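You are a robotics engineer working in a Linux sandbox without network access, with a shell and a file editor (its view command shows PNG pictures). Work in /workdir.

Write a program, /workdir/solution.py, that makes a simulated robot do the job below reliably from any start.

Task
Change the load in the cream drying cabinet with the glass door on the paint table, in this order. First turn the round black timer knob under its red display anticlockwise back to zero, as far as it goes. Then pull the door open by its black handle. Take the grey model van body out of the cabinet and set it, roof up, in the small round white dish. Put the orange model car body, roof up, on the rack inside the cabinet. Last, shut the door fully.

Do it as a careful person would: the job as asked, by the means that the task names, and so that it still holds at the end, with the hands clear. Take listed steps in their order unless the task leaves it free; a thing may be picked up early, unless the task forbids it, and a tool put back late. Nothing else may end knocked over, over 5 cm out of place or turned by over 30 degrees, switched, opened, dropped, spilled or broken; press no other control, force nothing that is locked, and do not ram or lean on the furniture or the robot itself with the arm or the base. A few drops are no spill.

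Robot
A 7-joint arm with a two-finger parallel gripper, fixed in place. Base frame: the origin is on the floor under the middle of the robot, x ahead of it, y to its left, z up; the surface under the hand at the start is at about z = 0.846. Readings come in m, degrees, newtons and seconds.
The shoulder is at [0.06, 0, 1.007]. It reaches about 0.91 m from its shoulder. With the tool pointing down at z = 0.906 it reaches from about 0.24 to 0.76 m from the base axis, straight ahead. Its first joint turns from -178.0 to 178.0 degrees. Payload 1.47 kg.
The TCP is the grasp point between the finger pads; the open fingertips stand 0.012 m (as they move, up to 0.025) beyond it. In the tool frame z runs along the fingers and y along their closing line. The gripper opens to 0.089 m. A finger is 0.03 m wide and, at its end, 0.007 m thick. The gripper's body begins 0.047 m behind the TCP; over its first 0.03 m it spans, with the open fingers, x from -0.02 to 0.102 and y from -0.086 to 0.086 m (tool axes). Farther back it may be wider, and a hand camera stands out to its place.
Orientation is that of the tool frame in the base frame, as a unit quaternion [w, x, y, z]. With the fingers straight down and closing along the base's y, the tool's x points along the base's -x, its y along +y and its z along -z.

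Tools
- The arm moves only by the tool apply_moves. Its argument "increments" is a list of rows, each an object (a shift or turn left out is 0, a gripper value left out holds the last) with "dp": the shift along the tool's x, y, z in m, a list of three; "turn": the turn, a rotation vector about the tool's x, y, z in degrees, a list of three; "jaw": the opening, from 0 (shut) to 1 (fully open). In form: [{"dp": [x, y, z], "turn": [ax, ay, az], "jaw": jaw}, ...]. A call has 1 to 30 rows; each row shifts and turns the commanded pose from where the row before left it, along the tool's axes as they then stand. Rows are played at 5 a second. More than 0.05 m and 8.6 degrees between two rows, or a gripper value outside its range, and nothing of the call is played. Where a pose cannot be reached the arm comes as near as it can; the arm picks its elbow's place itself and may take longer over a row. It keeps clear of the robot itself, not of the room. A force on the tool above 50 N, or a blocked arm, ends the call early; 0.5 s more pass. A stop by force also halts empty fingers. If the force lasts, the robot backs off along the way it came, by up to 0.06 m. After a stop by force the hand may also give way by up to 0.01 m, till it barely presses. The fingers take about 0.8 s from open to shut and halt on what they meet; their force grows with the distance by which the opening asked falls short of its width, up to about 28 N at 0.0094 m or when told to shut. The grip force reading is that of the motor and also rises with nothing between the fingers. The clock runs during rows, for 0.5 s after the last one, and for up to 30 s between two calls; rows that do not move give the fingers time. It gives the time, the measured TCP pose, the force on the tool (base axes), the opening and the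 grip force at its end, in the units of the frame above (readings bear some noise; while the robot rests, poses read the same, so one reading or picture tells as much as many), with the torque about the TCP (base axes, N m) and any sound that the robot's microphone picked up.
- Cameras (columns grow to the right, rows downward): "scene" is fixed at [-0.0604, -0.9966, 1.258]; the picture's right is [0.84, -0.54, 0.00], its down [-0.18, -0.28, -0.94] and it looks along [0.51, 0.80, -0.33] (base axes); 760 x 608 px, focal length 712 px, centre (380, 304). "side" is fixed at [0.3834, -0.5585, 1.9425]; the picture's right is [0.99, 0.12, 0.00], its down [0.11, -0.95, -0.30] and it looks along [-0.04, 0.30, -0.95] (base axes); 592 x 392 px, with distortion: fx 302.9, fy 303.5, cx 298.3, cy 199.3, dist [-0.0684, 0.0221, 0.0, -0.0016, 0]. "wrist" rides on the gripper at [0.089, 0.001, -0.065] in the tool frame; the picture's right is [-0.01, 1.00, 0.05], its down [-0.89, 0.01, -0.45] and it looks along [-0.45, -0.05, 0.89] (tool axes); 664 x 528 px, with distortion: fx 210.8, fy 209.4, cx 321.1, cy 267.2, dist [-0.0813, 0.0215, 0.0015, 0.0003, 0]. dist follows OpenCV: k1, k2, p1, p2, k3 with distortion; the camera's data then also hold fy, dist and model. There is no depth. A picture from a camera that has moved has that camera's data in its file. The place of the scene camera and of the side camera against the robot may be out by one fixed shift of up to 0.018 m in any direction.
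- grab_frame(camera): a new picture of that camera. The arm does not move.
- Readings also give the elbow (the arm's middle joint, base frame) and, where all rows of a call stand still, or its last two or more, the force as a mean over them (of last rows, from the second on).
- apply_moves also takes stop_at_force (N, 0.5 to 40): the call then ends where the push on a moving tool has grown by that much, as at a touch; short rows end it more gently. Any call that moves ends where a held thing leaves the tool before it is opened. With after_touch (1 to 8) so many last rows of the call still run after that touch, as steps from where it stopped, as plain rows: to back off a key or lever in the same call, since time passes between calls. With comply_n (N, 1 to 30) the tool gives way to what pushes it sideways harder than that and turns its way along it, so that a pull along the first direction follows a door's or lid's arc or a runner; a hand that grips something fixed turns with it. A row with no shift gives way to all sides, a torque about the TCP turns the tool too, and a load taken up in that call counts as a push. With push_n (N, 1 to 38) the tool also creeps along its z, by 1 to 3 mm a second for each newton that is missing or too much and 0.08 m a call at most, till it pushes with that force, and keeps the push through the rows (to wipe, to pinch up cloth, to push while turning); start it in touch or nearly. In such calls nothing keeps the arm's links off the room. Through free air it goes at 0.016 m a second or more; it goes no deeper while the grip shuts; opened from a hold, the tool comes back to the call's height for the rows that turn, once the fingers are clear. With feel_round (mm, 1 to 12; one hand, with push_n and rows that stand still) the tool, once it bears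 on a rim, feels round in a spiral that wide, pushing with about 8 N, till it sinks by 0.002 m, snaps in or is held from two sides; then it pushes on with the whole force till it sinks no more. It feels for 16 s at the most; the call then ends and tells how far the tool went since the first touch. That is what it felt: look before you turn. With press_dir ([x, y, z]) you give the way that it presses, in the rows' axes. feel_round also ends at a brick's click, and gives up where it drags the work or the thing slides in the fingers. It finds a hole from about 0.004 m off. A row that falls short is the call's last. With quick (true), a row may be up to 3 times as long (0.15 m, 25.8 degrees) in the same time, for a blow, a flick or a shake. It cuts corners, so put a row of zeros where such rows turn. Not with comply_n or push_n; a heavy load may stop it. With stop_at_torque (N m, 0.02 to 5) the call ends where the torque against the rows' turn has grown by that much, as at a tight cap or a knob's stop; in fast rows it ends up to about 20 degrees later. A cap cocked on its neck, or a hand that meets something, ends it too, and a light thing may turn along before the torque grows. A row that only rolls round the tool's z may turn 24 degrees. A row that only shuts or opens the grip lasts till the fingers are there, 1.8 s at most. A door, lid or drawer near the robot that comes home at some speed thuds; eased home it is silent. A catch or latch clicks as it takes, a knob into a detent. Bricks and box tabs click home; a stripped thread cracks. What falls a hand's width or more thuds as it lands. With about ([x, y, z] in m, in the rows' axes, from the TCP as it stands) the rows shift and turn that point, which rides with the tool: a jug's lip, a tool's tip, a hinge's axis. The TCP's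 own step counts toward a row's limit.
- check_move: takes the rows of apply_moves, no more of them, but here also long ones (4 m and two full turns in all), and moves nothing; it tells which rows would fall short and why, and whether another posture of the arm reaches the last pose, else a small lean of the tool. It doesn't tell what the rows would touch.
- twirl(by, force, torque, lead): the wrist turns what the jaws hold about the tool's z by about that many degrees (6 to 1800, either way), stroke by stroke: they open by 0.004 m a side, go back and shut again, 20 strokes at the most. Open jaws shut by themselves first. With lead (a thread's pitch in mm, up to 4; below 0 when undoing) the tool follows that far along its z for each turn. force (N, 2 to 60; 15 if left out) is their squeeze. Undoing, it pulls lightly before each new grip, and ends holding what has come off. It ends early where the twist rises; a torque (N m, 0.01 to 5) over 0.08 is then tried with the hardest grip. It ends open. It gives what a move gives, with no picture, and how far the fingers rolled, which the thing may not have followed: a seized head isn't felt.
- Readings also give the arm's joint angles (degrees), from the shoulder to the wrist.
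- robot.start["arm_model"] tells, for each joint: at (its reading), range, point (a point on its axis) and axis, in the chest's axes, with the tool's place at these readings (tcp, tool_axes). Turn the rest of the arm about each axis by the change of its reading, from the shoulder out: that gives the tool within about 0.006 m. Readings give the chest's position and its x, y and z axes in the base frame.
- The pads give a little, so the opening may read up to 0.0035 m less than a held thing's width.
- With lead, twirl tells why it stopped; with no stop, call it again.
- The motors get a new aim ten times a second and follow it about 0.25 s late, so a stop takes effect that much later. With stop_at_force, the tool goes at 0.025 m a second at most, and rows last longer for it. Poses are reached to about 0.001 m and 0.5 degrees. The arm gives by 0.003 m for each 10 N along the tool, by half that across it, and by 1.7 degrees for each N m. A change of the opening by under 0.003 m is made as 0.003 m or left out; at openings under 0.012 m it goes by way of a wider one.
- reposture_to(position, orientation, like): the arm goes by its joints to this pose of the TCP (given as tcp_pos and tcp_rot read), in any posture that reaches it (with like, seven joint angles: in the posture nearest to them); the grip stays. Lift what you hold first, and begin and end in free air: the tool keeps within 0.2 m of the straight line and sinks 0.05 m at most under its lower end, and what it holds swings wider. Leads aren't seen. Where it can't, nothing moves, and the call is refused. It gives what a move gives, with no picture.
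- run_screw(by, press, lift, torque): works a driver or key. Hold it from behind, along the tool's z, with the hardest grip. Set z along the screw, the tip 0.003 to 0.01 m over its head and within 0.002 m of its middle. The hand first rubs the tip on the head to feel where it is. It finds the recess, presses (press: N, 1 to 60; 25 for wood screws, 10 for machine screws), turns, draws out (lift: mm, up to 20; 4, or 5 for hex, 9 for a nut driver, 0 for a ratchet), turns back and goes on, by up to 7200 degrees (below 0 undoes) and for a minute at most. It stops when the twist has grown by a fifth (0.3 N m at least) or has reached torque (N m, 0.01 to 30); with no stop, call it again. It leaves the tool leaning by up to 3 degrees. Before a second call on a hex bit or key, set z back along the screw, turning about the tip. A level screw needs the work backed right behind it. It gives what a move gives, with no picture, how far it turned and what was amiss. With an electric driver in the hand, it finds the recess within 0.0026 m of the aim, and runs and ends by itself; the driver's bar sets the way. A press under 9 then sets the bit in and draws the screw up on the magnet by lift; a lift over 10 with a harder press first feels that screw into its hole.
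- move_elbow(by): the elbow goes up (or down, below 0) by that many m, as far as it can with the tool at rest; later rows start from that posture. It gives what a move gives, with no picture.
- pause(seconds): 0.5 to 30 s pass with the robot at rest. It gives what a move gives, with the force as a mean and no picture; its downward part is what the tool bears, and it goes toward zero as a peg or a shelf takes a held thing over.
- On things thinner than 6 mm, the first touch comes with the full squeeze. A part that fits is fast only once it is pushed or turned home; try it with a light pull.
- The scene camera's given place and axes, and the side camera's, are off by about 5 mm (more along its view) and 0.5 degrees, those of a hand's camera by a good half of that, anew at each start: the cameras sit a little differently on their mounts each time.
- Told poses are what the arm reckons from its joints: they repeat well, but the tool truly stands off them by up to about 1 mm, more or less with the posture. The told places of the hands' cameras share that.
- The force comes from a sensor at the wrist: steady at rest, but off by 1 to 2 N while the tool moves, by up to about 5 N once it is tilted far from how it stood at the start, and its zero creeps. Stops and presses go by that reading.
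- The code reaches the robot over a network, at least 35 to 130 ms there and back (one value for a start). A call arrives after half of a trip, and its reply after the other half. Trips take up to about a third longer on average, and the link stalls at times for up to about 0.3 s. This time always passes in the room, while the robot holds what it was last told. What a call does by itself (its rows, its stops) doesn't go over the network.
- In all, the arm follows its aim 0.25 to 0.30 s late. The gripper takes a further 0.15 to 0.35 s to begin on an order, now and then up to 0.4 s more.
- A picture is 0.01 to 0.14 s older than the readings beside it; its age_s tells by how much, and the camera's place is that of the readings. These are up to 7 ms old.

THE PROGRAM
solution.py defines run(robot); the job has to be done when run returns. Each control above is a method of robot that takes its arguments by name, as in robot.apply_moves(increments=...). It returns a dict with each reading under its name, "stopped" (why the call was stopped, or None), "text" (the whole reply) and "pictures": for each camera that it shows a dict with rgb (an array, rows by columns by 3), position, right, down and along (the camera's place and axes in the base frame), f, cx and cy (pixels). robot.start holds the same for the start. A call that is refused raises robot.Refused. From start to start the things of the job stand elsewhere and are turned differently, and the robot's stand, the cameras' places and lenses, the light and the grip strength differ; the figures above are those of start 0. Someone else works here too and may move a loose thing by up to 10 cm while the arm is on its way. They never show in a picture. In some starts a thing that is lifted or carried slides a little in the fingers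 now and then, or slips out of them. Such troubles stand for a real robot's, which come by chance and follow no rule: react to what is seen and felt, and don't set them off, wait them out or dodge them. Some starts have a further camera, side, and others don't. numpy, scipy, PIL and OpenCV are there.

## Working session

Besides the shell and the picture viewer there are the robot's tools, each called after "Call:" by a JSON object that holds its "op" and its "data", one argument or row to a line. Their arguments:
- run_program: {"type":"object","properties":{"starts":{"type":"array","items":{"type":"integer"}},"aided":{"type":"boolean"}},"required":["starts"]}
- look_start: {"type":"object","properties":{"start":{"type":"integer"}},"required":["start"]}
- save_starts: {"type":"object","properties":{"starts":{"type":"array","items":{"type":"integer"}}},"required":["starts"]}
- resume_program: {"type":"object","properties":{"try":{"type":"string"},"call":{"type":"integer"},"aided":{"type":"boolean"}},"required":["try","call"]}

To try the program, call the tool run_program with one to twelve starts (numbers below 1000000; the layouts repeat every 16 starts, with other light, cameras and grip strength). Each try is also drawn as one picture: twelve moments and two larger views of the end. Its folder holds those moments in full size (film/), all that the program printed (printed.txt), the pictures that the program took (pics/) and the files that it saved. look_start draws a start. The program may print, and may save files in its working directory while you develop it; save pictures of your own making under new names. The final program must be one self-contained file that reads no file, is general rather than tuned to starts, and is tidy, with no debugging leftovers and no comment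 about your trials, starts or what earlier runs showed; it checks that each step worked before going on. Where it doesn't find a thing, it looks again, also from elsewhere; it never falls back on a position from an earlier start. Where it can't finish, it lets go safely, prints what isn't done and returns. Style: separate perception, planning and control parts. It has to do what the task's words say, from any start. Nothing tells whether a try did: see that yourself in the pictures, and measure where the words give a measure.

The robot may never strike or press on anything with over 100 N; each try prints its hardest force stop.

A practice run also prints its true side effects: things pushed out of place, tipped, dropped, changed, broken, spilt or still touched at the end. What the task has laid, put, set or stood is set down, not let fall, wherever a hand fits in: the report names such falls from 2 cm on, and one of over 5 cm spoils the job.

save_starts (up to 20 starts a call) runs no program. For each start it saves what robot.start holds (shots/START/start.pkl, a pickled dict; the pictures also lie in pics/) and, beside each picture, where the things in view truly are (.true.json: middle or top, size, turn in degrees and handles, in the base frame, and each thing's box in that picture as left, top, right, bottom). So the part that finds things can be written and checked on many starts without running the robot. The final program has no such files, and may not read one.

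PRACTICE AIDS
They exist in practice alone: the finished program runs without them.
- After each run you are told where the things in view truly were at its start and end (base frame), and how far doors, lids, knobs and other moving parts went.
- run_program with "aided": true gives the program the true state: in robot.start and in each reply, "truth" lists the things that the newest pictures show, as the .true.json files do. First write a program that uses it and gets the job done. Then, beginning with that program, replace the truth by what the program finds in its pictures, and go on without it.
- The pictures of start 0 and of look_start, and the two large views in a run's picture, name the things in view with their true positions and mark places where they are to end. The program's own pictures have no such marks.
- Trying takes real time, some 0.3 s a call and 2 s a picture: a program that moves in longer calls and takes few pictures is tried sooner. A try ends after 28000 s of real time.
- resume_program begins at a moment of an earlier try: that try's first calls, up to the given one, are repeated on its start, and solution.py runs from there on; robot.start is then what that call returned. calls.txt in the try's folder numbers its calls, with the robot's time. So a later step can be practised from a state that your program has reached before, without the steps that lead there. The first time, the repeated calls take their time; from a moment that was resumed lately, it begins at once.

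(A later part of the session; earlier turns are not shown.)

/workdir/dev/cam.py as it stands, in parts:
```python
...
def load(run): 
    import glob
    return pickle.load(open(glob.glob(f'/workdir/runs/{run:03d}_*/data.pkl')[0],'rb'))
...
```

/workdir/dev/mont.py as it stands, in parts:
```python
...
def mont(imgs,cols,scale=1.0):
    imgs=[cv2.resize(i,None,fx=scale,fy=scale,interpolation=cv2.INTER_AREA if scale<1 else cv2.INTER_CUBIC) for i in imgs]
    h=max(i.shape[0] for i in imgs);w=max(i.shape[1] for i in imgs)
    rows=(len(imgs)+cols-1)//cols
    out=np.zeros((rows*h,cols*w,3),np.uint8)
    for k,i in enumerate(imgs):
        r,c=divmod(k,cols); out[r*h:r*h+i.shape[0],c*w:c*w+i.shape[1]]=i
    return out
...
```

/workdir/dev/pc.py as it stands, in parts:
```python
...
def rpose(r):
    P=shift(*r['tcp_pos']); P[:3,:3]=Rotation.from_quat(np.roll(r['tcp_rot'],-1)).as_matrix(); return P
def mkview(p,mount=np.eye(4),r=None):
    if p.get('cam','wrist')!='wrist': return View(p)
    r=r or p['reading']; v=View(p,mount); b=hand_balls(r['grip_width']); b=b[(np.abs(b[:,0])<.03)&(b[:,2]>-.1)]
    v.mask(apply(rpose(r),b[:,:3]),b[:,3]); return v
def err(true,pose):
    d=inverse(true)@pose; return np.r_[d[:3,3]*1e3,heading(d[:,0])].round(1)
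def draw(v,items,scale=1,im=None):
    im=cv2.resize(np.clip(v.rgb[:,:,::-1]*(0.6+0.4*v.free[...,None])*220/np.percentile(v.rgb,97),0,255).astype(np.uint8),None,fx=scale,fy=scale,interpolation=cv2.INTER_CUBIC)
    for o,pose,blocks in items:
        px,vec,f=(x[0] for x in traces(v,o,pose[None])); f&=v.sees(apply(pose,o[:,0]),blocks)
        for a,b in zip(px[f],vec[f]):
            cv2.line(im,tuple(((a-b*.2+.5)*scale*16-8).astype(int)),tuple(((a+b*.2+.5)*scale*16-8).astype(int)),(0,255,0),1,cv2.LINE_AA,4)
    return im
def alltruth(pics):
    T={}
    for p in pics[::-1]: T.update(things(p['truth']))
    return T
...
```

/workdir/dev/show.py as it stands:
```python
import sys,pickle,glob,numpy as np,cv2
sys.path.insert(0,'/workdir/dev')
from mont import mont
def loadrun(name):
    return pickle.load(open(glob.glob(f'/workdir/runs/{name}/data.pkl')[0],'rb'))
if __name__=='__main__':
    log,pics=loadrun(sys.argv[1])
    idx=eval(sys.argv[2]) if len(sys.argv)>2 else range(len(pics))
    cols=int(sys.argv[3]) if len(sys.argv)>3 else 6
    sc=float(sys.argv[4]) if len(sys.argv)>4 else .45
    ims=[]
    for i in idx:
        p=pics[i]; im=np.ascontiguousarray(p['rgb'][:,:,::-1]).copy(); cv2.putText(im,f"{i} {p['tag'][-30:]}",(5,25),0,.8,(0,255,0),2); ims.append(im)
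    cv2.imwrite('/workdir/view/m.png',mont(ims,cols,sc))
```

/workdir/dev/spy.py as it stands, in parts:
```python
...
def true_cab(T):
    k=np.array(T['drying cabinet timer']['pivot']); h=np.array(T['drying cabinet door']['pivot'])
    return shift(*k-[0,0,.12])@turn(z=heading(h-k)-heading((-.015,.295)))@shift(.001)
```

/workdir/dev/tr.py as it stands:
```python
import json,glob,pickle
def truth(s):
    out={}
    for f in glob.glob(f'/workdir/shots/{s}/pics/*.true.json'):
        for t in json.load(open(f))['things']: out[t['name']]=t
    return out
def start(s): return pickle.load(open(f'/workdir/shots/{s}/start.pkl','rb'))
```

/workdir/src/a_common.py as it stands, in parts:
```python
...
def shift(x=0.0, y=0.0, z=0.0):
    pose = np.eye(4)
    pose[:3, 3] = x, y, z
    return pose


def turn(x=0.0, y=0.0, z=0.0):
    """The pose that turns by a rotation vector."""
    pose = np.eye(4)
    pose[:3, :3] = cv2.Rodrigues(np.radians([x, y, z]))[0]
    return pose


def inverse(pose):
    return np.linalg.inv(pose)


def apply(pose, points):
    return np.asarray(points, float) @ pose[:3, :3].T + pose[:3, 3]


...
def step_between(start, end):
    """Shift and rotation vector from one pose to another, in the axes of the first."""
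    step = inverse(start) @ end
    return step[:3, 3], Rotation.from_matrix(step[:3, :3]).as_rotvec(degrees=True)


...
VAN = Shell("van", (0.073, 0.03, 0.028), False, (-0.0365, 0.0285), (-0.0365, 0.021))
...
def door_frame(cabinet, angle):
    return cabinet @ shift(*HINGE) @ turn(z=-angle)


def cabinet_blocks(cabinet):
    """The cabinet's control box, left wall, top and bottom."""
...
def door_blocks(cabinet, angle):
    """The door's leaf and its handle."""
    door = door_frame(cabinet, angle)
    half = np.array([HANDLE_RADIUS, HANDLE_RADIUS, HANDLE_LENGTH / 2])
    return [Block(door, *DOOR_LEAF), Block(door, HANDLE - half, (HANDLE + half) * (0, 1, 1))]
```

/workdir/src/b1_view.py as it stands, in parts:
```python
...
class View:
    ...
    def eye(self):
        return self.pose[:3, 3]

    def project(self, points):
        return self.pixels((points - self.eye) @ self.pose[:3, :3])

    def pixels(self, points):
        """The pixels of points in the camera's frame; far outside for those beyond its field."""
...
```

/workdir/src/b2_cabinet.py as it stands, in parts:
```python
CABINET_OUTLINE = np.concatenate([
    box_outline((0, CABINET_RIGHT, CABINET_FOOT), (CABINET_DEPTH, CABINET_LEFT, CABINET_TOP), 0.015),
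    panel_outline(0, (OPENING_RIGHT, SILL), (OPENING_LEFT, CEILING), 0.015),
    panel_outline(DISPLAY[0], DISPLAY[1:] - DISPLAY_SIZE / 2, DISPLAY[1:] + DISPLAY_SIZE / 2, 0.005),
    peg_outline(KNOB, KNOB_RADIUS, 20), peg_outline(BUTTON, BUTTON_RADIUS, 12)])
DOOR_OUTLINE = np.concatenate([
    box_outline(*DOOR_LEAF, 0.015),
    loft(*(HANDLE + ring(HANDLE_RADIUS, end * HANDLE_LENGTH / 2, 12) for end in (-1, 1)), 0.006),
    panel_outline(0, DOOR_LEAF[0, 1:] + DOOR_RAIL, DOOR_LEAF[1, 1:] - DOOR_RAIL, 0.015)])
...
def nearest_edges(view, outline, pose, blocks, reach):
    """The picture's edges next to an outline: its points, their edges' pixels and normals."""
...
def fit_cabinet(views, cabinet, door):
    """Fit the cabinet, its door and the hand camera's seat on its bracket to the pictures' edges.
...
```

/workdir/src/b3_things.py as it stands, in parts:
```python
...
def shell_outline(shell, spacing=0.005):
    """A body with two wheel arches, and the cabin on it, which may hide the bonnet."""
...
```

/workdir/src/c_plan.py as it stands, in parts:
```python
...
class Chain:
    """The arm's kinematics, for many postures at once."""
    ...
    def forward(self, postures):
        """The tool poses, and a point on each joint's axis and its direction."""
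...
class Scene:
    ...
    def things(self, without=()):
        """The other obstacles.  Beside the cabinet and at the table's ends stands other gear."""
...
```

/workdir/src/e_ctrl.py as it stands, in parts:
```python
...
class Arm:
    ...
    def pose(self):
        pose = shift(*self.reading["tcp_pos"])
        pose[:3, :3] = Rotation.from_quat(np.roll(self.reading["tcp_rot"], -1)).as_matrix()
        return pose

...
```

Call:
{"op": "run_program", "data": {
  "starts": [212,215,219,221,222,223],
  "aided": true
}}

```text
start 212: the program ran to its end; ended at 632 s after 294 calls; force stops 0; side effects: none; picture: runs/015_start212/film.png
truly, at the start (base frame, m): drying cabinet timer middle [0.628, -0.17, 0.974], turned to 60.0 degrees (shut 0.0, open 100.0); drying cabinet door middle [0.646, -0.004, 0.979], turned to 0.0 degrees (shut 0.0, open 110.0); primed van body shell middle [0.692, -0.041, 0.942], turned -7.0 degrees; decal dish middle [0.432, -0.387, 0.87], turned -111.0 degrees; wagon body shell middle [0.361, -0.07, 0.864], turned -172.0 degrees; drying cabinet start button middle [0.633, -0.187, 0.904], slid to -0.0 (shut 0.0, open 0.002); drying cabinet middle [0.761, -0.059, 0.972], turned -97.0 degrees; ultrasonic start button middle [0.606, -0.459, 0.899], slid to -0.0 (shut 0.0, open 0.002); ultrasonic bath middle [0.7, -0.415, 0.927], turned -97.0 degrees; drying cabinet plug middle [0.911, -0.207, 1.155], turned -97.0 degrees; paint jar middle [0.876, -0.23, 1.301], turned -73.0 degrees; paint jar middle [0.871, -0.282, 1.301], turned -110.0 degrees; paint jar middle [0.888, -0.127, 1.301], turned -106.0 degrees
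truly, at the end (base frame, m): drying cabinet timer middle [0.628, -0.17, 0.974], turned to 0.1 degrees (shut 0.0, open 100.0); drying cabinet door middle [0.646, -0.004, 0.979], turned to 0.0 degrees (shut 0.0, open 110.0); primed van body shell middle [0.43, -0.387, 0.872], turned -147.0 degrees; decal dish middle [0.432, -0.387, 0.87], turned -111.0 degrees; wagon body shell middle [0.744, -0.024, 0.938], turned -6.0 degrees; drying cabinet rack top [0.745, -0.017, 0.928], turned -97.0 degrees; drying cabinet middle [0.761, -0.059, 0.972], turned -97.0 degrees; drying cabinet start button middle [0.633, -0.187, 0.904], slid to -0.0 (shut 0.0, open 0.002); paint jar middle [0.888, -0.127, 1.301], turned -106.0 degrees; paint jar cap middle [0.888, -0.127, 1.325], turned -106.0 degrees; paint jar middle [0.876, -0.23, 1.301], turned -73.0 degrees; paint jar middle [0.893, -0.179, 1.301], turned -107.0 degrees; paint jar middle [0.905, -0.077, 1.301], turned -82.0 degrees; drying cabinet plug middle [0.911, -0.207, 1.155], turned -97.0 degrees; paint jar cap middle [0.876, -0.23, 1.325], turned -73.0 degrees; paint jar cap middle [0.893, -0.179, 1.325], turned -107.0 degrees
truly, parts that move: drying cabinet timer turns from 0 (shut) to 100 (open) degrees: 60 at the start, 0.1 to 60 on the way, 0.1 at the end; drying cabinet door turns from 0 (shut) to 110 (open) degrees: 0 at the start, 0 to 93.4 on the way, 0 at the end; drying cabinet start button slides from 0 (shut) to 2 (open) mm: -0 at the start, -0 to -0 on the way, -0 at the end; ultrasonic start button slides from 0 (shut) to 2 (open) mm: -0 at the start, -0 to -0 on the way, -0 at the end; tank relief valve slides from 0 (shut) to 8 (open) mm: -0 at the start, -0 to -0 on the way, -0 at the end; compressor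 switch turns from -12 (shut) to 12 (open) degrees: -12 at the start, -12 to -12 on the way, -12 at the end; airbrush trigger slides from 0 (shut) to 4 (open) mm: -0 at the start, -0 to -0 on the way, -0 at the end; compressor fan turns from 0 (shut) to 360 (open) degrees: 0 at the start, 0 to 0 on the way, 0 at the end
cpu 203 pics 62

start 215: the program ran to its end; ended at 447 s after 230 calls; force stops 0; side effects: none; picture: runs/015_start215/film.png
truly, at the start (base frame, m): drying cabinet timer middle [0.66, -0.19, 0.976], turned to 60.0 degrees (shut 0.0, open 100.0); drying cabinet door middle [0.664, -0.023, 0.981], turned to 0.0 degrees (shut 0.0, open 110.0); primed van body shell middle [0.713, -0.057, 0.943], turned -2.0 degrees; decal dish middle [0.507, -0.389, 0.871], turned -34.0 degrees; wagon body shell middle [0.485, -0.138, 0.865], turned 82.0 degrees; drying cabinet rack top [0.764, -0.028, 0.93], turned -92.0 degrees; drying cabinet start button middle [0.665, -0.207, 0.906], slid to -0.0 (shut 0.0, open 0.002); drying cabinet middle [0.783, -0.069, 0.973], turned -92.0 degrees
truly, at the end (base frame, m): drying cabinet timer middle [0.66, -0.19, 0.976], turned to 0.0 degrees (shut 0.0, open 100.0); drying cabinet door middle [0.534, 0.108, 0.981], turned to 92.0 degrees (shut 0.0, open 110.0); primed van body shell middle [0.507, -0.389, 0.873], turned -22.0 degrees; decal dish middle [0.507, -0.389, 0.871], turned -34.0 degrees; wagon body shell middle [0.602, 0.016, 0.869], turned -14.0 degrees; drying cabinet rack top [0.764, -0.028, 0.93], turned -92.0 degrees; drying cabinet start button middle [0.665, -0.207, 0.906], slid to -0.0 (shut 0.0, open 0.002)
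truly, parts that move: drying cabinet timer turns from 0 (shut) to 100 (open) degrees: 60 at the start, -0 to 60 on the way, 0 at the end; drying cabinet door turns from 0 (shut) to 110 (open) degrees: 0 at the start, 0 to 92 on the way, 92 at the end; drying cabinet start button slides from 0 (shut) to 2 (open) mm: -0 at the start, -0 to -0 on the way, -0 at the end; tank relief valve slides from 0 (shut) to 8 (open) mm: -0 at the start, -0 to -0 on the way, -0 at the end; ultrasonic start button slides from 0 (shut) to 2 (open) mm: -0 at the start, -0 to -0 on the way, -0 at the end; compressor switch turns from -12 (shut) to 12 (open) degrees: -12 at the start, -12 to -12 on the way, -12 at the end
Stopped: the car isn't in sight. Not done: put the car on the rack, see that the van is still in the dish, shut the door.
cpu 151 pics 51

start 219: the program ran to its end; ended at 404 s after 194 calls; force stops 0; side effects: none; picture: runs/015_start219/film.png
truly, at the start (base frame, m): drying cabinet timer middle [0.569, 0.347, 0.966], turned to 60.0 degrees (shut 0.0, open 100.0); drying cabinet door middle [0.458, 0.472, 0.971], turned to 0.0 degrees (shut 0.0, open 110.0); primed van body shell middle [0.517, 0.481, 0.933], turned 41.0 degrees; decal dish middle [0.574, 0.131, 0.861], turned -30.0 degrees; wagon body shell middle [0.338, 0.314, 0.855], turned 137.0 degrees; bare race car body shell middle [0.055, 0.567, 0.853], turned 61.0 degrees; bare coupe body shell middle [-0.013, 0.613, 0.854], turned 51.0 degrees
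truly, at the end (base frame, m): drying cabinet timer middle [0.569, 0.347, 0.966], turned to 0.0 degrees (shut 0.0, open 100.0); drying cabinet door middle [0.458, 0.472, 0.971], turned to 0.0 degrees (shut 0.0, open 110.0); primed van body shell middle [0.574, 0.129, 0.863], turned 21.0 degrees; decal dish middle [0.574, 0.131, 0.861], turned -30.0 degrees; wagon body shell middle [0.542, 0.529, 0.929], turned 41.0 degrees; drying cabinet middle [0.576, 0.519, 0.963], turned -49.0 degrees; drying cabinet start button middle [0.585, 0.338, 0.896], slid to -0.0 (shut 0.0, open 0.002); paint jar middle [0.717, 0.573, 1.293], turned -46.0 degrees; paint jar middle [0.68, 0.61, 1.293], turned -48.0 degrees; paint jar cap middle [0.717, 0.573, 1.316], turned -46.0 degrees; paint jar middle [0.783, 0.493, 1.293], turned -57.0 degrees; paint jar middle [0.758, 0.537, 1.293], turned -47.0 degrees; paint jar cap middle [0.68, 0.61, 1.316], turned -48.0 degrees; drying cabinet plug middle [0.786, 0.532, 1.146], turned -49.0 degrees; paint jar cap middle [0.783, 0.493, 1.316], turned -57.0 degrees; paint jar cap middle [0.758, 0.537, 1.316], turned -47.0 degrees
truly, parts that move: drying cabinet timer turns from 0 (shut) to 100 (open) degrees: 60 at the start, -0 to 60 on the way, 0 at the end; drying cabinet door turns from 0 (shut) to 110 (open) degrees: 0 at the start, 0 to 91.9 on the way, 0 at the end; drying cabinet start button slides from 0 (shut) to 2 (open) mm: -0 at the start, -0 to -0 on the way, -0 at the end; tank relief valve slides from 0 (shut) to 8 (open) mm: -0 at the start, -0 to -0 on the way, -0 at the end; ultrasonic start button slides from 0 (shut) to 2 (open) mm: -0 at the start, -0 to -0 on the way, -0 at the end; airbrush trigger slides from 0 (shut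) to 4 (open) mm: -0 at the start, -0 to -0 on the way, -0 at the end; compressor switch turns from -12 (shut) to 12 (open) degrees: -12 at the start, -12 to -12 on the way, -12 at the end
cpu 138 pics 37

start 221: the program did not end by itself; ended at 305 s after 153 calls; force stops 0; side effects: none; picture: runs/015_start221/film.png
truly, at the start (base frame, m): drying cabinet timer middle [0.283, -0.604, 0.963], turned to 60.0 degrees (shut 0.0, open 100.0); drying cabinet door middle [0.4, -0.479, 0.968], turned to 11.8 degrees (shut 0.0, open 110.0); primed van body shell middle [0.42, -0.559, 0.931], turned -52.0 degrees; decal dish middle [0.021, -0.554, 0.858], turned -108.0 degrees; wagon body shell middle [0.068, -0.414, 0.852], turned 37.0 degrees; measuring jug middle [-0.138, -0.718, 0.915], turned -101.0 degrees
truly, at the end (base frame, m): drying cabinet timer middle [0.283, -0.604, 0.963], turned to 0.2 degrees (shut 0.0, open 100.0); drying cabinet door middle [0.431, -0.317, 0.968], turned to 91.9 degrees (shut 0.0, open 110.0); primed van body shell middle [0.02, -0.555, 0.861], turned -72.0 degrees; decal dish middle [0.021, -0.554, 0.858], turned -108.0 degrees; wagon body shell middle [0.455, -0.571, 0.926], turned -51.0 degrees; drying cabinet rack top [0.474, -0.58, 0.917], turned -142.0 degrees; measuring jug middle [-0.138, -0.718, 0.915], turned -101.0 degrees; ultrasonic start button middle [0.062, -0.791, 0.888], slid to -0.0 (shut 0.0, open 0.002); drying cabinet start button middle [0.274, -0.619, 0.893], slid to -0.0 (shut 0.0, open 0.002); ultrasonic bath middle [0.159, -0.827, 0.915], turned -142.0 degrees; drying cabinet middle [0.455, -0.621, 0.96], turned -142.0 degrees
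truly, parts that move: drying cabinet timer turns from 0 (shut) to 100 (open) degrees: 60 at the start, 0.2 to 60.1 on the way, 0.2 at the end; drying cabinet door turns from 0 (shut) to 110 (open) degrees: 11.8 at the start, 11.8 to 92 on the way, 91.9 at the end; drying cabinet start button slides from 0 (shut) to 2 (open) mm: -0 at the start, -0 to -0 on the way, -0 at the end; tank relief valve slides from 0 (shut) to 8 (open) mm: -0 at the start, -0 to -0 on the way, -0 at the end; ultrasonic start button slides from 0 (shut) to 2 (open) mm: -0 at the start, -0 to -0 on the way, -0 at the end; compressor switch turns from -12 (shut) to 12 (open) degrees: -12 at the start, -12 to -12 on the way, -12 at the end; compressor fan turns from 0 (shut) to 360 (open) degrees: 0 at the start, 0 to 0 on the way, 0 at the end; kettle lid turns from 0 (shut) to 82 (open) degrees: -0 at the start, -0 to -0 on the way, -0 at the end

start 222: the program ran to its end; ended at 334 s after 168 calls; force stops 0; side effects: none; picture: runs/015_start222/film.png
truly, at the start (base frame, m): drying cabinet timer middle [0.587, 0.324, 0.98], turned to 60.0 degrees (shut 0.0, open 100.0); drying cabinet door middle [0.452, 0.429, 0.985], turned to 12.2 degrees (shut 0.0, open 110.0); primed van body shell middle [0.531, 0.457, 0.948], turned 43.0 degrees; decal dish middle [0.569, 0.016, 0.875], turned 14.0 degrees; wagon body shell middle [0.315, 0.207, 0.869], turned 170.0 degrees; drying cabinet rack top [0.547, 0.513, 0.934], turned -47.0 degrees; drying cabinet start button middle [0.603, 0.316, 0.91], slid to -0.0 (shut 0.0, open 0.002)
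truly, at the end (base frame, m): drying cabinet timer middle [0.587, 0.324, 0.98], turned to 0.0 degrees (shut 0.0, open 100.0); drying cabinet door middle [0.472, 0.446, 0.985], turned to 0.0 degrees (shut 0.0, open 110.0); primed van body shell middle [0.57, 0.014, 0.878], turned 42.0 degrees; decal dish middle [0.569, 0.016, 0.875], turned 14.0 degrees; wagon body shell middle [0.552, 0.505, 0.943], turned 43.0 degrees; drying cabinet rack top [0.547, 0.513, 0.934], turned -47.0 degrees; drying cabinet middle [0.589, 0.497, 0.977], turned -47.0 degrees; drying cabinet start button middle [0.603, 0.316, 0.91], slid to -0.0 (shut 0.0, open 0.002); paint jar middle [0.758, 0.513, 1.307], turned -71.0 degrees; paint jar cap middle [0.758, 0.513, 1.33], turned -71.0 degrees; paint jar middle [0.693, 0.593, 1.307], turned -35.0 degrees; paint jar middle [0.733, 0.558, 1.307], turned -25.0 degrees; paint jar middle [0.651, 0.624, 1.307], turned -71.0 degrees; drying cabinet plug middle [0.799, 0.515, 1.16], turned -47.0 degrees; paint jar cap middle [0.693, 0.593, 1.33], turned -35.0 degrees; paint jar cap middle [0.733, 0.558, 1.33], turned -25.0 degrees
truly, parts that move: drying cabinet timer turns from 0 (shut) to 100 (open) degrees: 60 at the start, -0 to 60 on the way, 0 at the end; drying cabinet door turns from 0 (shut) to 110 (open) degrees: 12.2 at the start, -0 to 92 on the way, 0 at the end; drying cabinet start button slides from 0 (shut) to 2 (open) mm: -0 at the start, -0 to -0 on the way, -0 at the end; tank relief valve slides from 0 (shut) to 8 (open) mm: -0 at the start, -0 to -0 on the way, -0 at the end; ultrasonic start button slides from 0 (shut) to 2 (open) mm: -0 at the start, -0 to -0 on the way, -0 at the end; airbrush trigger slides from 0 (shut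) to 4 (open) mm: -0 at the start, -0 to -0 on the way, -0 at the end; compressor switch turns from -12 (shut) to 12 (open) degrees: -12 at the start, -12 to -12 on the way, -12 at the end; compressor fan turns from 0 (shut) to 360 (open) degrees: 0 at the start, 0 to 0 on the way, 0 at the end
cpu 137 pics 33

start 223: the program ran to its end; ended at 727 s after 384 calls; force stops 0; side effects: none; picture: runs/015_start223/film.png
truly, at the start (base frame, m): drying cabinet timer middle [0.545, 0.372, 0.974], turned to 60.0 degrees (shut 0.0, open 100.0); drying cabinet door middle [0.397, 0.463, 0.979], turned to 16.2 degrees (shut 0.0, open 110.0); primed van body shell middle [0.482, 0.501, 0.942], turned 46.0 degrees; decal dish middle [0.482, 0.265, 0.869], turned 72.0 degrees; wagon body shell middle [0.344, 0.142, 0.863], turned 176.0 degrees; drying cabinet start button middle [0.562, 0.365, 0.904], slid to -0.0 (shut 0.0, open 0.002); drying cabinet middle [0.538, 0.544, 0.971], turned -44.0 degrees
truly, at the end (base frame, m): drying cabinet timer middle [0.545, 0.372, 0.974], turned to 0.4 degrees (shut 0.0, open 100.0); drying cabinet door middle [0.24, 0.477, 0.979], turned to 91.9 degrees (shut 0.0, open 110.0); primed van body shell middle [0.482, 0.263, 0.872], turned 46.0 degrees; decal dish middle [0.482, 0.265, 0.869], turned 72.0 degrees; wagon body shell middle [0.355, 0.36, 0.868], turned 46.0 degrees; drying cabinet rack top [0.495, 0.558, 0.928], turned -44.0 degrees; drying cabinet middle [0.538, 0.544, 0.971], turned -44.0 degrees; drying cabinet start button middle [0.562, 0.365, 0.904], slid to -0.0 (shut 0.0, open 0.002); paint jar middle [0.632, 0.641, 1.301], turned -53.0 degrees; paint jar middle [0.671, 0.607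, 1.301], turned -56.0 degrees; paint jar cap middle [0.632, 0.641, 1.324], turned -53.0 degrees; paint jar middle [0.556, 0.711, 1.301], turned -63.0 degrees; paint jar cap middle [0.671, 0.607, 1.324], turned -56.0 degrees; paint jar middle [0.604, 0.686, 1.301], turned -8.0 degrees; paint jar cap middle [0.556, 0.711, 1.324], turned -63.0 degrees; paint jar cap middle [0.604, 0.686, 1.324], turned -8.0 degrees
truly, parts that move: drying cabinet timer turns from 0 (shut) to 100 (open) degrees: 60 at the start, 0 to 60 on the way, 0.4 at the end; drying cabinet door turns from 0 (shut) to 110 (open) degrees: 16.2 at the start, 16.2 to 92 on the way, 91.9 at the end; drying cabinet start button slides from 0 (shut) to 2 (open) mm: -0 at the start, -0 to -0 on the way, -0 at the end; tank relief valve slides from 0 (shut) to 8 (open) mm: -0 at the start, -0 to -0 on the way, -0 at the end; ultrasonic start button slides from 0 (shut) to 2 (open) mm: -0 at the start, -0 to -0 on the way, -0 at the end; airbrush trigger slides from 0 (shut) to 4 (open) mm: -0 at the start, -0 to -0 on the way, -0 at the end; compressor switch turns from -12 (shut) to 12 (open) degrees: -12 at the start, -12 to -12 on the way, -12 at the end
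Stopped: the car doesn't get to its place. Not done: put the car on the rack, see that the van is still in the dish, shut the door.
cpu 175 pics 78
```

```bash
cd /workdir && python dev/sm.py 015; ls runs/015_start221; cat runs/015_start221/printed.txt | tail -5; tail -4 runs/015_start221/out.log; tail -2 runs/015_start221/calls.log | cut -c1-200; tail -3 runs/015_start221/calls.txt | cut -c1-200; free -m
```

```text
212 [-0.9 0.6 -0.6 -0.6] k d rNone/2 R 8s van41 moved2 <p19 van [0.045 0.135 0.088] yaw -2 roll 0 up 1.00 ERR [7.7 1.6 0.8] -1 tilt 0> van41 moved8 <p23 van [0.045 0.129 0.088] yaw -1 roll 0 up 1.00 ERR [ 7.3 -5. 0.8] -1 tilt 0> van41 moved7 <p26 van [0.045 0.136 0.088] yaw -1 roll 0 up 1.00 ERR [7.6 2.1 0.8] -1 tilt 0> van41 moved8 <p29 van [0.045 0.129 0.088] yaw -0 roll 0 up 1.00 ERR [ 7.1 -4.4 0.8] -0 tilt 0> van41 moved7 <p32 van [0.045 0.136 0.088] yaw -1 roll 0 up 1.00 ERR [7.6 2.1 0.8] -1 tilt 0> van41 moved8 <p35 van [0.045 0.129 0.088] yaw -0 roll 0 up 1.00 ERR [ 7.7 -4.8 0.8] -0 tilt 0> van41 moved8 <p38 van [0.045 0.129 0.088] yaw -1 roll 0 up 1.00 ERR [ 7.2 -4.9 0.8] -1 tilt 0> van41 SLIP van90 car47 <p53 car [0.033 0.158 0.084] yaw 1 roll 0 up 1.00 ERR [ 3.6 -0.9 0.3] -1 tilt 0> car22 r0.48/2 d
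215 [-1.2 -0.5 0.5 -0.4] k d van41 SLIP van52 car47 SLIP rNone/2 rNone/2 rNone/2 rNone/2 112s rNone/2 rNone/2 rNone/2 rNone/2 rNone/2 rNone/2 rNone/2 rNone/2 <Stopped: the car isn't in sight. Not done: put the car on th>
219 [-1.2 -0. 0.1 -0.2] k d van41 car52 SLIP car52 car22 d
221 [-0.6 0.6 -0.8 0. ] k d van41 car52 car30
222 [-1.2 -0.2 0.7 -0.3] R k d van41 car47 car22 107s d
223 [-0.4 -0.4 -1.4 -0.1] k d van41 SLIP van65 car52 SLIP r0.44/2 <p28 car [-0.198 0.037 0.009] yaw -109 roll 0 up 1.00 ERR [-1.5 2.1 -4.3] -179 tilt 119> car52 moved4 111s r0.44/2 <p32 car [-0.199 0.034 0.009] yaw 69 roll 0 up 1.00 ERR [-2.1 -0.2 -4.3] -1 tilt 119> car52 <p34 car [-0.201 0.034 0.014] yaw 61 roll 90 up 0.00 ERR [ 1.4 -1.7 -0.3] 0 tilt 90> car90 <p39 car [-0.151 0.131 0.014] yaw -0 roll 90 up 0.00 ERR [-0.3 -0.3 -0.3] -0 tilt 90> car65 <p44 car [-0.209 0.131 0.014] yaw 1 roll 90 up 0.00 ERR [ 0.5 0.5 -0.3] 0 tilt 90> car90 <p49 car [-0.149 0.131 0.014] yaw -0 roll 90 up 0.00 ERR [ 0.3 0.4 -0.3] -0 tilt 90> car65 <p54 car [-0.21 0.13 0.014] yaw -0 roll 90 up 0.00 ERR [ 0.1 0.1 -0.3] -0 tilt 90> car90 <p59 car [-0.15 0.13 0.014] yaw 1 roll 90 up 0.00 ERR [-0. 0.1 -0.3] 1 tilt 90> car65 <p64 car [-0.211 0.13 0.014] yaw 0 roll 90 up 0.00 ERR [ 0.4 0.6 -0.3] 1 tilt 90> car90 <p69 car [-0.149 0.129 0.014] yaw -0 roll 90 up 0.00 ERR [-0.3 -0.3 -0.3] -0 tilt 90> car65 <p74 car [-0.21 0.131 0.014] yaw 0 roll 90 up 0.00 ERR [-0.5 0.5 -0.3] 1 tilt 90> car90 <Stopped: the car doesn't get to its place. Not done: put the>
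cab.pkl
calls.log
calls.txt
film
film.png
out.log
pics
printed.txt
solution.py
  #135 stopped in row 10: the force on the tool changed by as much as was ask  
set_down p26 True
   rating 0.6 2
locate_shell p28 car [0.072 0.156 0.084] yaw 0 roll 0 up 1.00 ERR [1.5 1.6 0.1] -1 tilt 0
  #151 apply 303.8 [0.0057, -0.5152, 0.9746] q [24, -6, -125, 115, 16, 54, 20] F [-0.1, 0.1, 0.2] T [-0.01, 0.0, 0.0] w 0.0481 0.0   
  #152 pause 304.9 [0.0059, -0.5152, 0.9745] q [24, -6, -125, 115, 16, 54, 20] F [-0.3, 0.1, 0.2] T [-0.01, -0.02, 0.0] w 0.0481 0.1  {'mean force': [-0.16, 0.16, 0.23]} 
151 303.8 s apply_moves
152 304.9 s pause
153 305.0 s grab_frame
               total        used        free      shared  buff/cache   available
Mem:            3984         359        3432          13         415        3625
Swap:              0           0           0
```

```bash
cd /workdir && tail -n +26 runs/015_start215/out.log | cut -c1-140 | head -30; echo; tail -n +26 runs/015_start223/out.log | cut -c1-140 | head -32
```

```text
PICK #83 van pitch 52 w 0.03 cost 0.00 to [-0.156 -0.205  0.018]
still_there p18 True  [-0.6 -0.4  0.8] -1 tilt 0
still_there p19 True  [-0.6 -0.4  0.8] -1 tilt 0
pick p19 True
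dish_moved p20 False
  #94 stopped in row 16: the force on the tool changed by as much as was ask  
set_down p20 True
   rating 1.04 2
locate_shell p22 van [-0.156 -0.204  0.018] yaw -20 roll 0 up 1.00 ERR [-0.6  0.1  0.8] 0 tilt 0
   rating 1.09 2
locate_shell p24 car [-0.186  0.046  0.009] yaw 84 roll 0 up 1.00 ERR [-0.1 -0.2  0.3] 0 tilt 0
   reach False 0 0s
PICK #114 car pitch 47 w 0.029 cost 0.34 to [0.027 0.155 0.084]
still_there p25 True  [-0.1 -0.2  0.3] 0 tilt 0
still_there p26 True  [-0.1 -0.2  0.3] 0 tilt 0
pick p26 True
  #121 stopped in row 21: the held thing left the tool; the commanded pose is  
LET_GO False
   rating None 2
   rating None 2
   rating None 2
   rating None 2
   reach True 96 112s
   rating None 2
   rating None 2
   rating None 2
   rating None 2
   rating None 2
   rating None 2
   rating None 2

locate_shell p17 van [-0.05   0.141  0.014] yaw -3 roll 0 up 1.00 ERR [ 1.2 -0.1 -0.8] 0 tilt 0
PICK #98 van pitch 65 w 0.03 cost 0.00 to [-0.131 -0.027  0.018]
still_there p18 True  [ 1.2 -0.1 -0.8] 0 tilt 0
still_there p19 True  [ 1.2 -0.1 -0.8] 0 tilt 0
pick p19 True
dish_moved p20 False
  #109 stopped in row 16: the force on the tool changed by as much as was ask  
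set_down p20 True
   rating 0.93 2
locate_shell p22 van [-0.133 -0.029  0.018] yaw -0 roll 0 up 1.00 ERR [-1.1 -0.2 -0.8] 0 tilt 0
   rating 0.92 2
locate_shell p24 car [-0.316 -0.013  0.009] yaw 129 roll 0 up 1.00 ERR [-0.7 -0.6 -0.3] -0 tilt 0
   reach False 0 0s
PICK #134 car pitch 52 w 0.029 cost 0.48 to [0.027 0.155 0.084]
still_there p25 True  [-0.7 -0.6 -0.3] -0 tilt 0
still_there p26 True  [-0.7 -0.6 -0.3] -0 tilt 0
pick p26 True
  #141 stopped in row 13: the held thing left the tool; the commanded pose is  
LET_GO False
   rating 0.44 2
locate_shell p28 car [-0.198  0.037  0.009] yaw -109 roll 0 up 1.00 ERR [-1.5  2.1 -4.3] -179 tilt 119
   reach False 0 0s
PICK #158 car pitch 52 w 0.029 cost 0.48 to [0.027 0.155 0.084]
still_there p29 True  [-1.5  2.1 -4.3] -179 tilt 119
still_there p30 False  [-1.5  2.1 -4.3] -179 tilt 119
pick p30 False
   reach True 96 111s
   rating 0.44 2
locate_shell p32 car [-0.199  0.034  0.009] yaw 69 roll 0 up 1.00 ERR [-2.1 -0.2 -4.3] -1 tilt 119
   reach False 0 0s
PICK #176 car pitch 52 w 0.029 cost 0.48 to [0.027 0.155 0.084]
still_there p32 True  [-2.1 -0.2 -4.3] -1 tilt 119
```

```bash
cd /workdir/dev && export OMP_NUM_THREADS=1; dmesg 2>/dev/null | tail -3 | cut -c1-200; python - <<'E'
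from pc import *
log,pics=loadrun('015_start212'); cab,m=pickle.load(open('../runs/015_start212/cab.pkl','rb'))
w=[i for i,p in enumerate(pics) if p['cam']=='wrist']
cab,_,m,q=fit_cabinet([mkview(pics[i]) for i in w[:8]],cab,0); T=alltruth(pics); print(err(true_cab(T),cab),m[:3,3],q)
ims=[]
for i in (12,13,18,19):
    t=things(pics[i]['truth'])['primed van body shell']; pose=shift(*t['centre'])@turn(z=t['yaw']); v=mkview(pics[i],m); print(apply(inverse(cab),t['centre']),apply(inverse(cab),v.eye))
    c=(v.project(pose[:3,3])*5).astype(int)
    for it in ([],[(shell_outline(VAN),pose,[])]):
        ims.append(draw(v,it,5)[c[1]-200:c[1]+200,c[0]-200:c[0]+200])
cv2.imwrite('../view/m.png',mont(ims,4))
E
```

```text
[-0.1  1.1  0.6 -0.3] [ 0.0001155  -0.00232547  0.00018144] 0.7032397408207344
[0.03850061 0.13449287 0.08738681] [-0.14807222  0.07990095  0.18782955]
[0.03850061 0.13449287 0.08738681] [-0.14772261  0.20138211  0.19093306]
[0.03850061 0.13449287 0.08738681] [-0.14835664  0.07966048  0.18792936]
[0.03850061 0.13449287 0.08738681] [-0.14824281  0.20357911  0.19102939]
```

View /workdir/view/m.png

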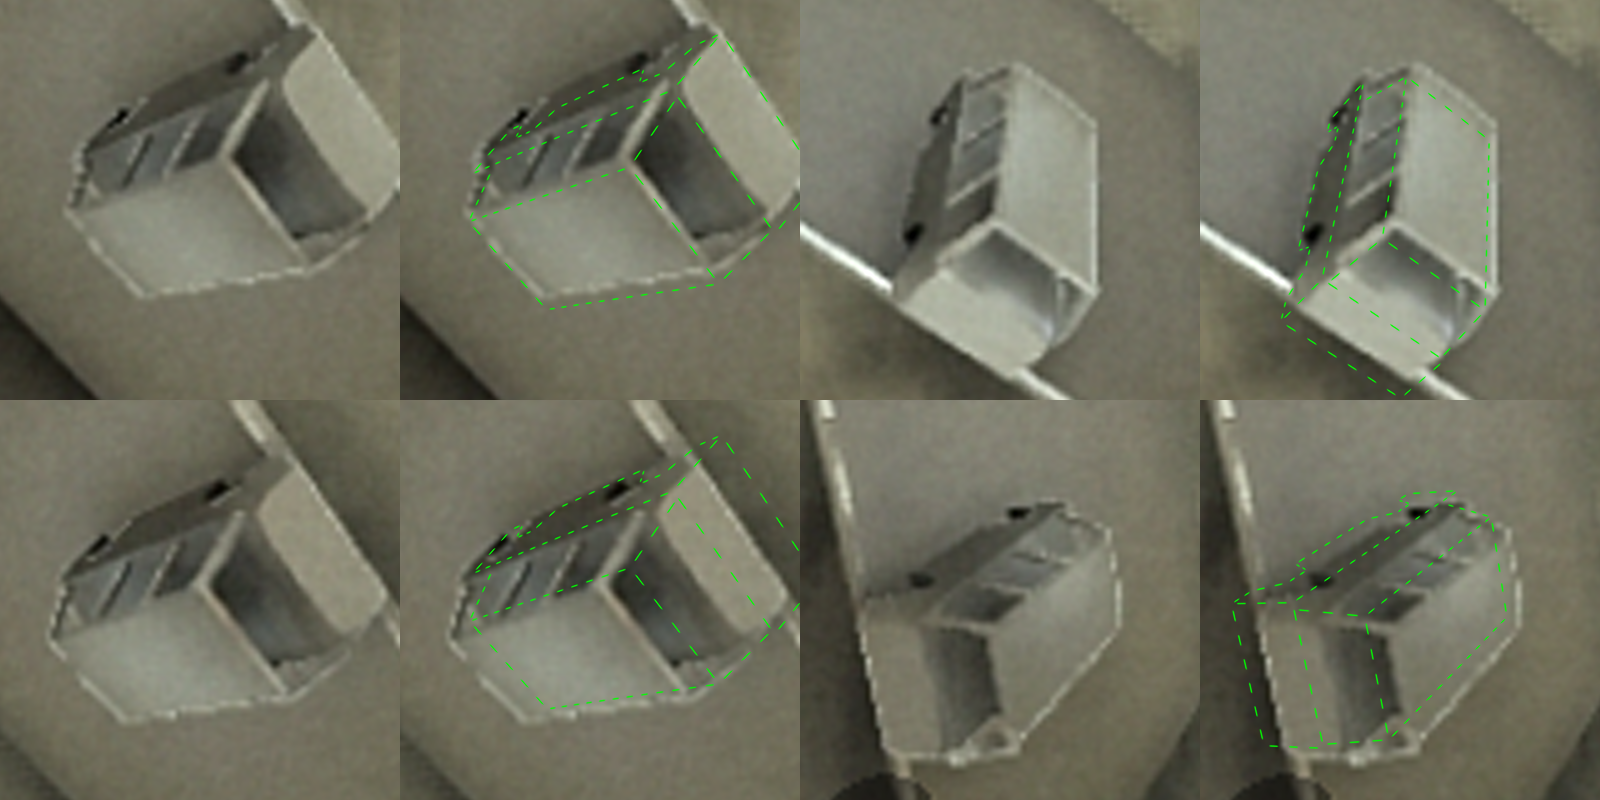

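```bash
cd /workdir/dev && export OMP_NUM_THREADS=1 && cat > p25.py <<'E'
from pc import *
np.set_printoptions(linewidth=200,suppress=True)
def viewfit(v,cab,door):
    p0=v.pose.copy(); sp=np.r_[[.003]*3,[1]*3]; x=np.zeros(6); blocks=cabinet_blocks(cab)+door_blocks(cab,door)[:1]
    P=lambda x:shift(*x[:3]*sp[:3])@p0@turn(*x[3:]*sp[3:])
    for reach in (8,6,4,3,2,2):
        v.pose=P(x); E=[(pose,*nearest_edges(v,o,pose,blocks,reach)) for o,pose in((CABINET_OUTLINE,cab),(DOOR_OUTLINE,door_frame(cab,door)))]
        ms=lambda x:np.concatenate([((v.pixels(apply(inverse(P(x))@pose,p))-px)*n).sum(1) for pose,p,px,n in E])
        def res(x): m=ms(x)/(reach/4); return np.r_[.7*np.sign(m)*np.sqrt(np.log1p(m*m)),x]
        x=least_squares(res,x,max_nfev=8).x
    return (cab[:3,:3].T@x[:3]*3).round(1),x[3:].round(2),(np.abs(ms(x))<.7).mean().round(2)
if __name__=='__main__':
  r=sys.argv[1]; log,pics=loadrun(r); cab,m=pickle.load(open(f'../runs/{r}/cab.pkl','rb'))
  w=[i for i,p in enumerate(pics) if p['cam']=='wrist']; D=lambda i:things(pics[i]['truth'])['drying cabinet door']['now']
  cab,_,m,q=fit_cabinet([mkview(pics[i]) for i in w[:8]],cab,D(3))
  for i in eval(sys.argv[2]):
    p=pics[i]; v=mkview(p,m); h=inverse(rpose(p['reading']))@v.told
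    print(i,*viewfit(v,cab,D(i)),p.get('age_s'),np.round(p['reading']['joint angles']).astype(int),(h[:3,3]*1e3).round(1),step_between(np.eye(4),h)[1].round(1))
E
python p25.py 015_start212 "range(3,24)"
```

```text
3 [ 1.   0.4 -0.3] [ 0.16 -0.19 -0.02] 0.82 0.039 [-83 -53  36 114  49  86 145] [ 86.   -0.9 -67.9] [-23.  -19.4  93.6]
4 [-0.2 -0.8  0.1] [ 0.01 -0.14 -0.19] 0.79 0.045 [-72 -99  63 133  54  60 153] [ 85.6  -1.1 -68.3] [-22.9 -19.4  93.6]
5 [-0.5  1.8 -1.4] [0.08 0.11 0.02] 0.81 0.038 [-88 -18  44 126  75  72  74] [ 85.9  -1.1 -68.2] [-23.  -19.4  93.6]
6 [ 1.   0.2 -0.3] [ 0.18 -0.15  0.16] 0.81 0.048 [-102  -39   60   91   37  103  150] [ 85.5  -1.2 -68. ] [-22.9 -19.4  93.6]
7 [-1.5  3.   3.5] [-0.07 -0.45  0.12] 0.79 0.051 [-66  12  29  70  -4  95 149] [ 85.8  -0.8 -67.8] [-23.  -19.5  93.6]
8 [-0.2  4.5 -0.4] [-0.09  0.17 -0.15] 0.75 0.026 [-57  -6  32 155 159  63 148] [ 85.8  -0.9 -68.1] [-23.1 -19.4  93.5]
9 [-0.5  3.2 -0.1] [ 0.15  0.11 -0.04] 0.75 0.032 [-51  -6  25 156 159  63  88] [ 85.6  -1.2 -68.3] [-23.  -19.5  93.6]
10 [-0.8  1.4 -0.1] [-0.69  0.1   0.09] 0.81 0.038 [  75  -46  -69  124  -54   63 -147] [ 85.5  -1.2 -68.1] [-23.  -19.4  93.6]
11 [2.8 4.1 1.5] [-0.29  0.04  0.43] 0.72 0.03 [ 66   8 -28 100 -10  87 -42] [ 85.6  -1.1 -68. ] [-23.  -19.3  93.6]
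12 [0.4 1.2 1.4] [-0.2   0.15 -0.16] 0.79 0.054 [ 25 -17 -20 131 144   0 -17] [ 86.   -1.5 -68.2] [-23.  -19.3  93.5]
13 [ 0.6  2.2 -1.6] [-0.56  0.39 -0.15] 0.8 0.032 [ -74  -65   84  150  160   30 -141] [ 85.7  -1.1 -68.1] [-23.1 -19.3  93.6]
14 [-1.3 -0.1 -0.3] [-0.25 -0.11 -0.22] 0.84 0.025 [ -90  -46   69  123   38   73 -150] [ 85.6  -1.  -68. ] [-22.9 -19.4  93.6]
15 [ 0.2  1.1 -0.1] [0.52 0.12 0.62] 0.82 0.035 [-104  -55   67  121   57   91   76] [ 85.3  -0.8 -68.4] [-23.  -19.3  93.7]
16 [-1.1  0.5 -2.1] [ 0.43 -0.03 -0.12] 0.67 0.041 [-114  -42   84  126  -80  -43  -80] [ 85.7  -1.  -68.1] [-22.9 -19.4  93.6]
17 [-1.8  1.5 -3.8] [-0.18 -0.23 -0.19] 0.74 0.037 [-128  -45   96  112  -82  -43  -73] [ 85.6  -1.2 -68.2] [-22.9 -19.4  93.6]
18 [-0.   1.  -2.3] [0.24 0.39 0.2 ] 0.77 0.022 [-107  -49   69  138  -62  -70 -148] [ 85.5  -1.  -68.1] [-22.9 -19.3  93.5]
19 [-0.7  4.6 -2.2] [-0.14  0.03 -0.11] 0.65 0.033 [-109   -7   92  152  -32  -48  -61] [ 85.7  -1.  -68. ] [-23.  -19.4  93.6]
20 [-1.1  0.8 -2. ] [ 0.38 -0.   -0.2 ] 0.65 0.038 [-111  -30   88  126  -86  -30  -80] [ 85.5  -1.  -67.9] [-23.  -19.4  93.5]
21 [-1.1  0.1 -3.7] [ 0.07  0.11 -0.15] 0.8 0.034 [-128  -37  101  112  -89  -34  -71] [ 85.7  -1.1 -68. ] [-23.  -19.3  93.6]
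22 [ 0.   1.2 -2. ] [0.22 0.47 0.17] 0.75 0.053 [-102  -41   68  140  -64  -63 -153] [ 85.6  -0.8 -68.2] [-23.1 -19.4  93.6]
23 [ 0.1  5.2 -1.8] [-0.21  0.15 -0.09] 0.66 0.046 [-92   1  77 153 -27 -45 -71] [ 85.6  -1.1 -68.3] [-22.9 -19.3  93.6]
```

```bash
cd /workdir/dev && export OMP_NUM_THREADS=1 && cat > p26.py <<'E'
from p25 import *
def jfit(r,idx,js):
    log,pics=loadrun(r); cab,m=pickle.load(open(f'../runs/{r}/cab.pkl','rb')); ch=Chain(pickle.load(open(f'../runs/{r}/start.pkl','rb')))
    idx=[i for i in idx if i<len(pics) and 'drying cabinet door' in things(pics[i]['truth']) and 'still' not in pics[i]['tag'] and 'dish_m' not in pics[i]['tag']]
    D=lambda i:things(pics[i]['truth'])['drying cabinet door']['now']; V=[]; tc=true_cab(alltruth(pics))
    for i in idx:
        v=mkview(pics[i],m); q=viewfit(v,cab,D(i))[2]; blocks=cabinet_blocks(cab)+door_blocks(cab,D(i))[:1]
        E=[(L,*nearest_edges(v,o,cab@L,blocks,2)) for o,L in((CABINET_OUTLINE,np.eye(4)),(DOOR_OUTLINE,door_frame(np.eye(4),D(i))))]
        if q>.6: V.append((v,np.vstack([apply(e[0],e[1]) for e in E]),np.vstack([e[2] for e in E]),np.vstack([e[3] for e in E]),np.radians(pics[i]['reading']['joint angles'])))
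    Q=np.array([v[4] for v in V]); T0=ch.forward(Q)[0]; Ti=np.linalg.inv(T0)
    for j in js:
        sp=np.r_[[.05]*3,10,[.004]*3,[.4]*3,[j]*7]
        def ms(x):
            x=x*sp; C=cab@shift(*x[:3])@turn(z=x[3]); M=shift(*x[4:7])@turn(*x[7:10]); A=ch.forward(Q+np.radians(x[10:]))[0]@Ti
            return np.concatenate([((v.pixels(apply(inverse(a@v.told@M)@C,p))-px)*n).sum(1) for a,(v,p,px,n,_) in zip(A,V)])
        def res(x,s): m=ms(x)/s; return np.r_[.7*np.sign(m)*np.sqrt(np.log1p(m*m)),x]
        x=np.zeros(17)
        for s in (2,.5): x=least_squares(res,x,args=(s,),max_nfev=30).x
        y=x*sp; d=np.linalg.norm((ch.forward(Q+np.radians(y[10:]))[0]-T0)[:,:3,3],axis=1)*1e3
        print(r[-3:],len(V),'mad %.2f in %.2f'%(np.median(np.abs(ms(x))),(np.abs(ms(x))<.7).mean()),err(tc,cab@shift(*y[:3])@turn(z=y[3])),(y[4:7]*1e3).round(1),y[7:10].round(2),*([y[10:].round(2),d.max().round(1)] if j else []))
for r in sys.argv[1:]: jfit(r,range(2,40),(0,.3))
E
python p26.py 015_start212 015_start215 015_start219 015_start222 015_start223 013_start108 014_start209
```

```text
212 29 mad 1.04 in 0.37 [-1.3 -1.1  2.  -0.7] [-0.2 -4.9 -0.9] [-0.   -0.35  0.02]
212 29 mad 0.36 in 0.75 [-0.6  0.4  0.4 -0.1] [-0.7 -2.7 -0.4] [ 0.23 -0.12 -0.09] [-0.   -0.19  0.18  0.1  -0.3  -0.03  0.03] 3.7
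215 30 mad 0.37 in 0.73 [-0.7 -0.5 -0.3 -0.2] [-1.3 -1.6 -0.4] [-0.18 -0.   -0.1 ]
215 30 mad 0.37 in 0.73 [-0.6 -0.6 -0.2 -0.2] [-1.2 -1.7 -0.4] [-0.21 -0.04 -0.03] [-0.   -0.   -0.   -0.01 -0.02 -0.01 -0.07] 0.2
219 24 mad 0.35 in 0.76 [-0.6  0.1 -0.  -0. ] [2.1 0.5 3. ] [-0.13 -0.28  0.08]
219 24 mad 0.35 in 0.76 [-0.6  0.1  0.1 -0. ] [2.  0.5 3. ] [-0.13 -0.25  0.01] [ 0.   -0.01  0.01 -0.01  0.    0.01  0.08] 0.2
222 22 mad 0.40 in 0.71 [-0.9  0.2  0.4 -0.2] [-0.7 -3.1  1.7] [ 0.22  0.09 -0.1 ]
222 22 mad 0.38 in 0.72 [-0.8 -0.1  0.1 -0.2] [-0.7 -3.3  1.8] [ 0.22  0.07 -0.07] [ 0.    0.02 -0.02  0.01 -0.03 -0.02 -0.03] 0.4
223 24 mad 0.48 in 0.67 [ 0.2  0.1 -0.7 -0. ] [-1.  -0.4  2.8] [0.12 0.11 0.13]
223 24 mad 0.44 in 0.68 [ 0.   0.6 -0.1  0. ] [-0.9 -0.2  2.6] [0.06 0.07 0.11] [-0.   -0.03  0.06  0.    0.06  0.02  0.02] 0.8
108 28 mad 0.47 in 0.66 [-1.3  0.3  0.9 -0. ] [-0.  -2.9 -2.4] [-0.24 -0.26  0.28]
108 28 mad 0.39 in 0.70 [-0.7  0.3  0.8  0. ] [-0.1 -3.  -1.8] [-0.21 -0.19  0.13] [ 0.   -0.05 -0.04 -0.02  0.05 -0.04  0.09] 0.8
209 22 mad 0.38 in 0.72 [-0.2 -0.5  1.   0. ] [-0.4 -1.5  1.1] [ 0.12 -0.03 -0.08]
209 22 mad 0.36 in 0.73 [-0.4 -0.6  0.7  0. ] [-0.6 -1.5  1.1] [ 0.13 -0.02 -0.05] [-0.    0.01 -0.02  0.03 -0.01 -0.01 -0.04] 0.5/workdir/dev/p25.py:11: RuntimeWarning: Mean of empty slice.
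  return (cab[:3,:3].T@x[:3]*3).round(1),x[3:].round(2),(np.abs(ms(x))<.7).mean().round(2)
numpy/_core/_methods.py:144: RuntimeWarning: invalid value encountered in scalar divide
  ret = ret.dtype.type(ret / rcount)
```

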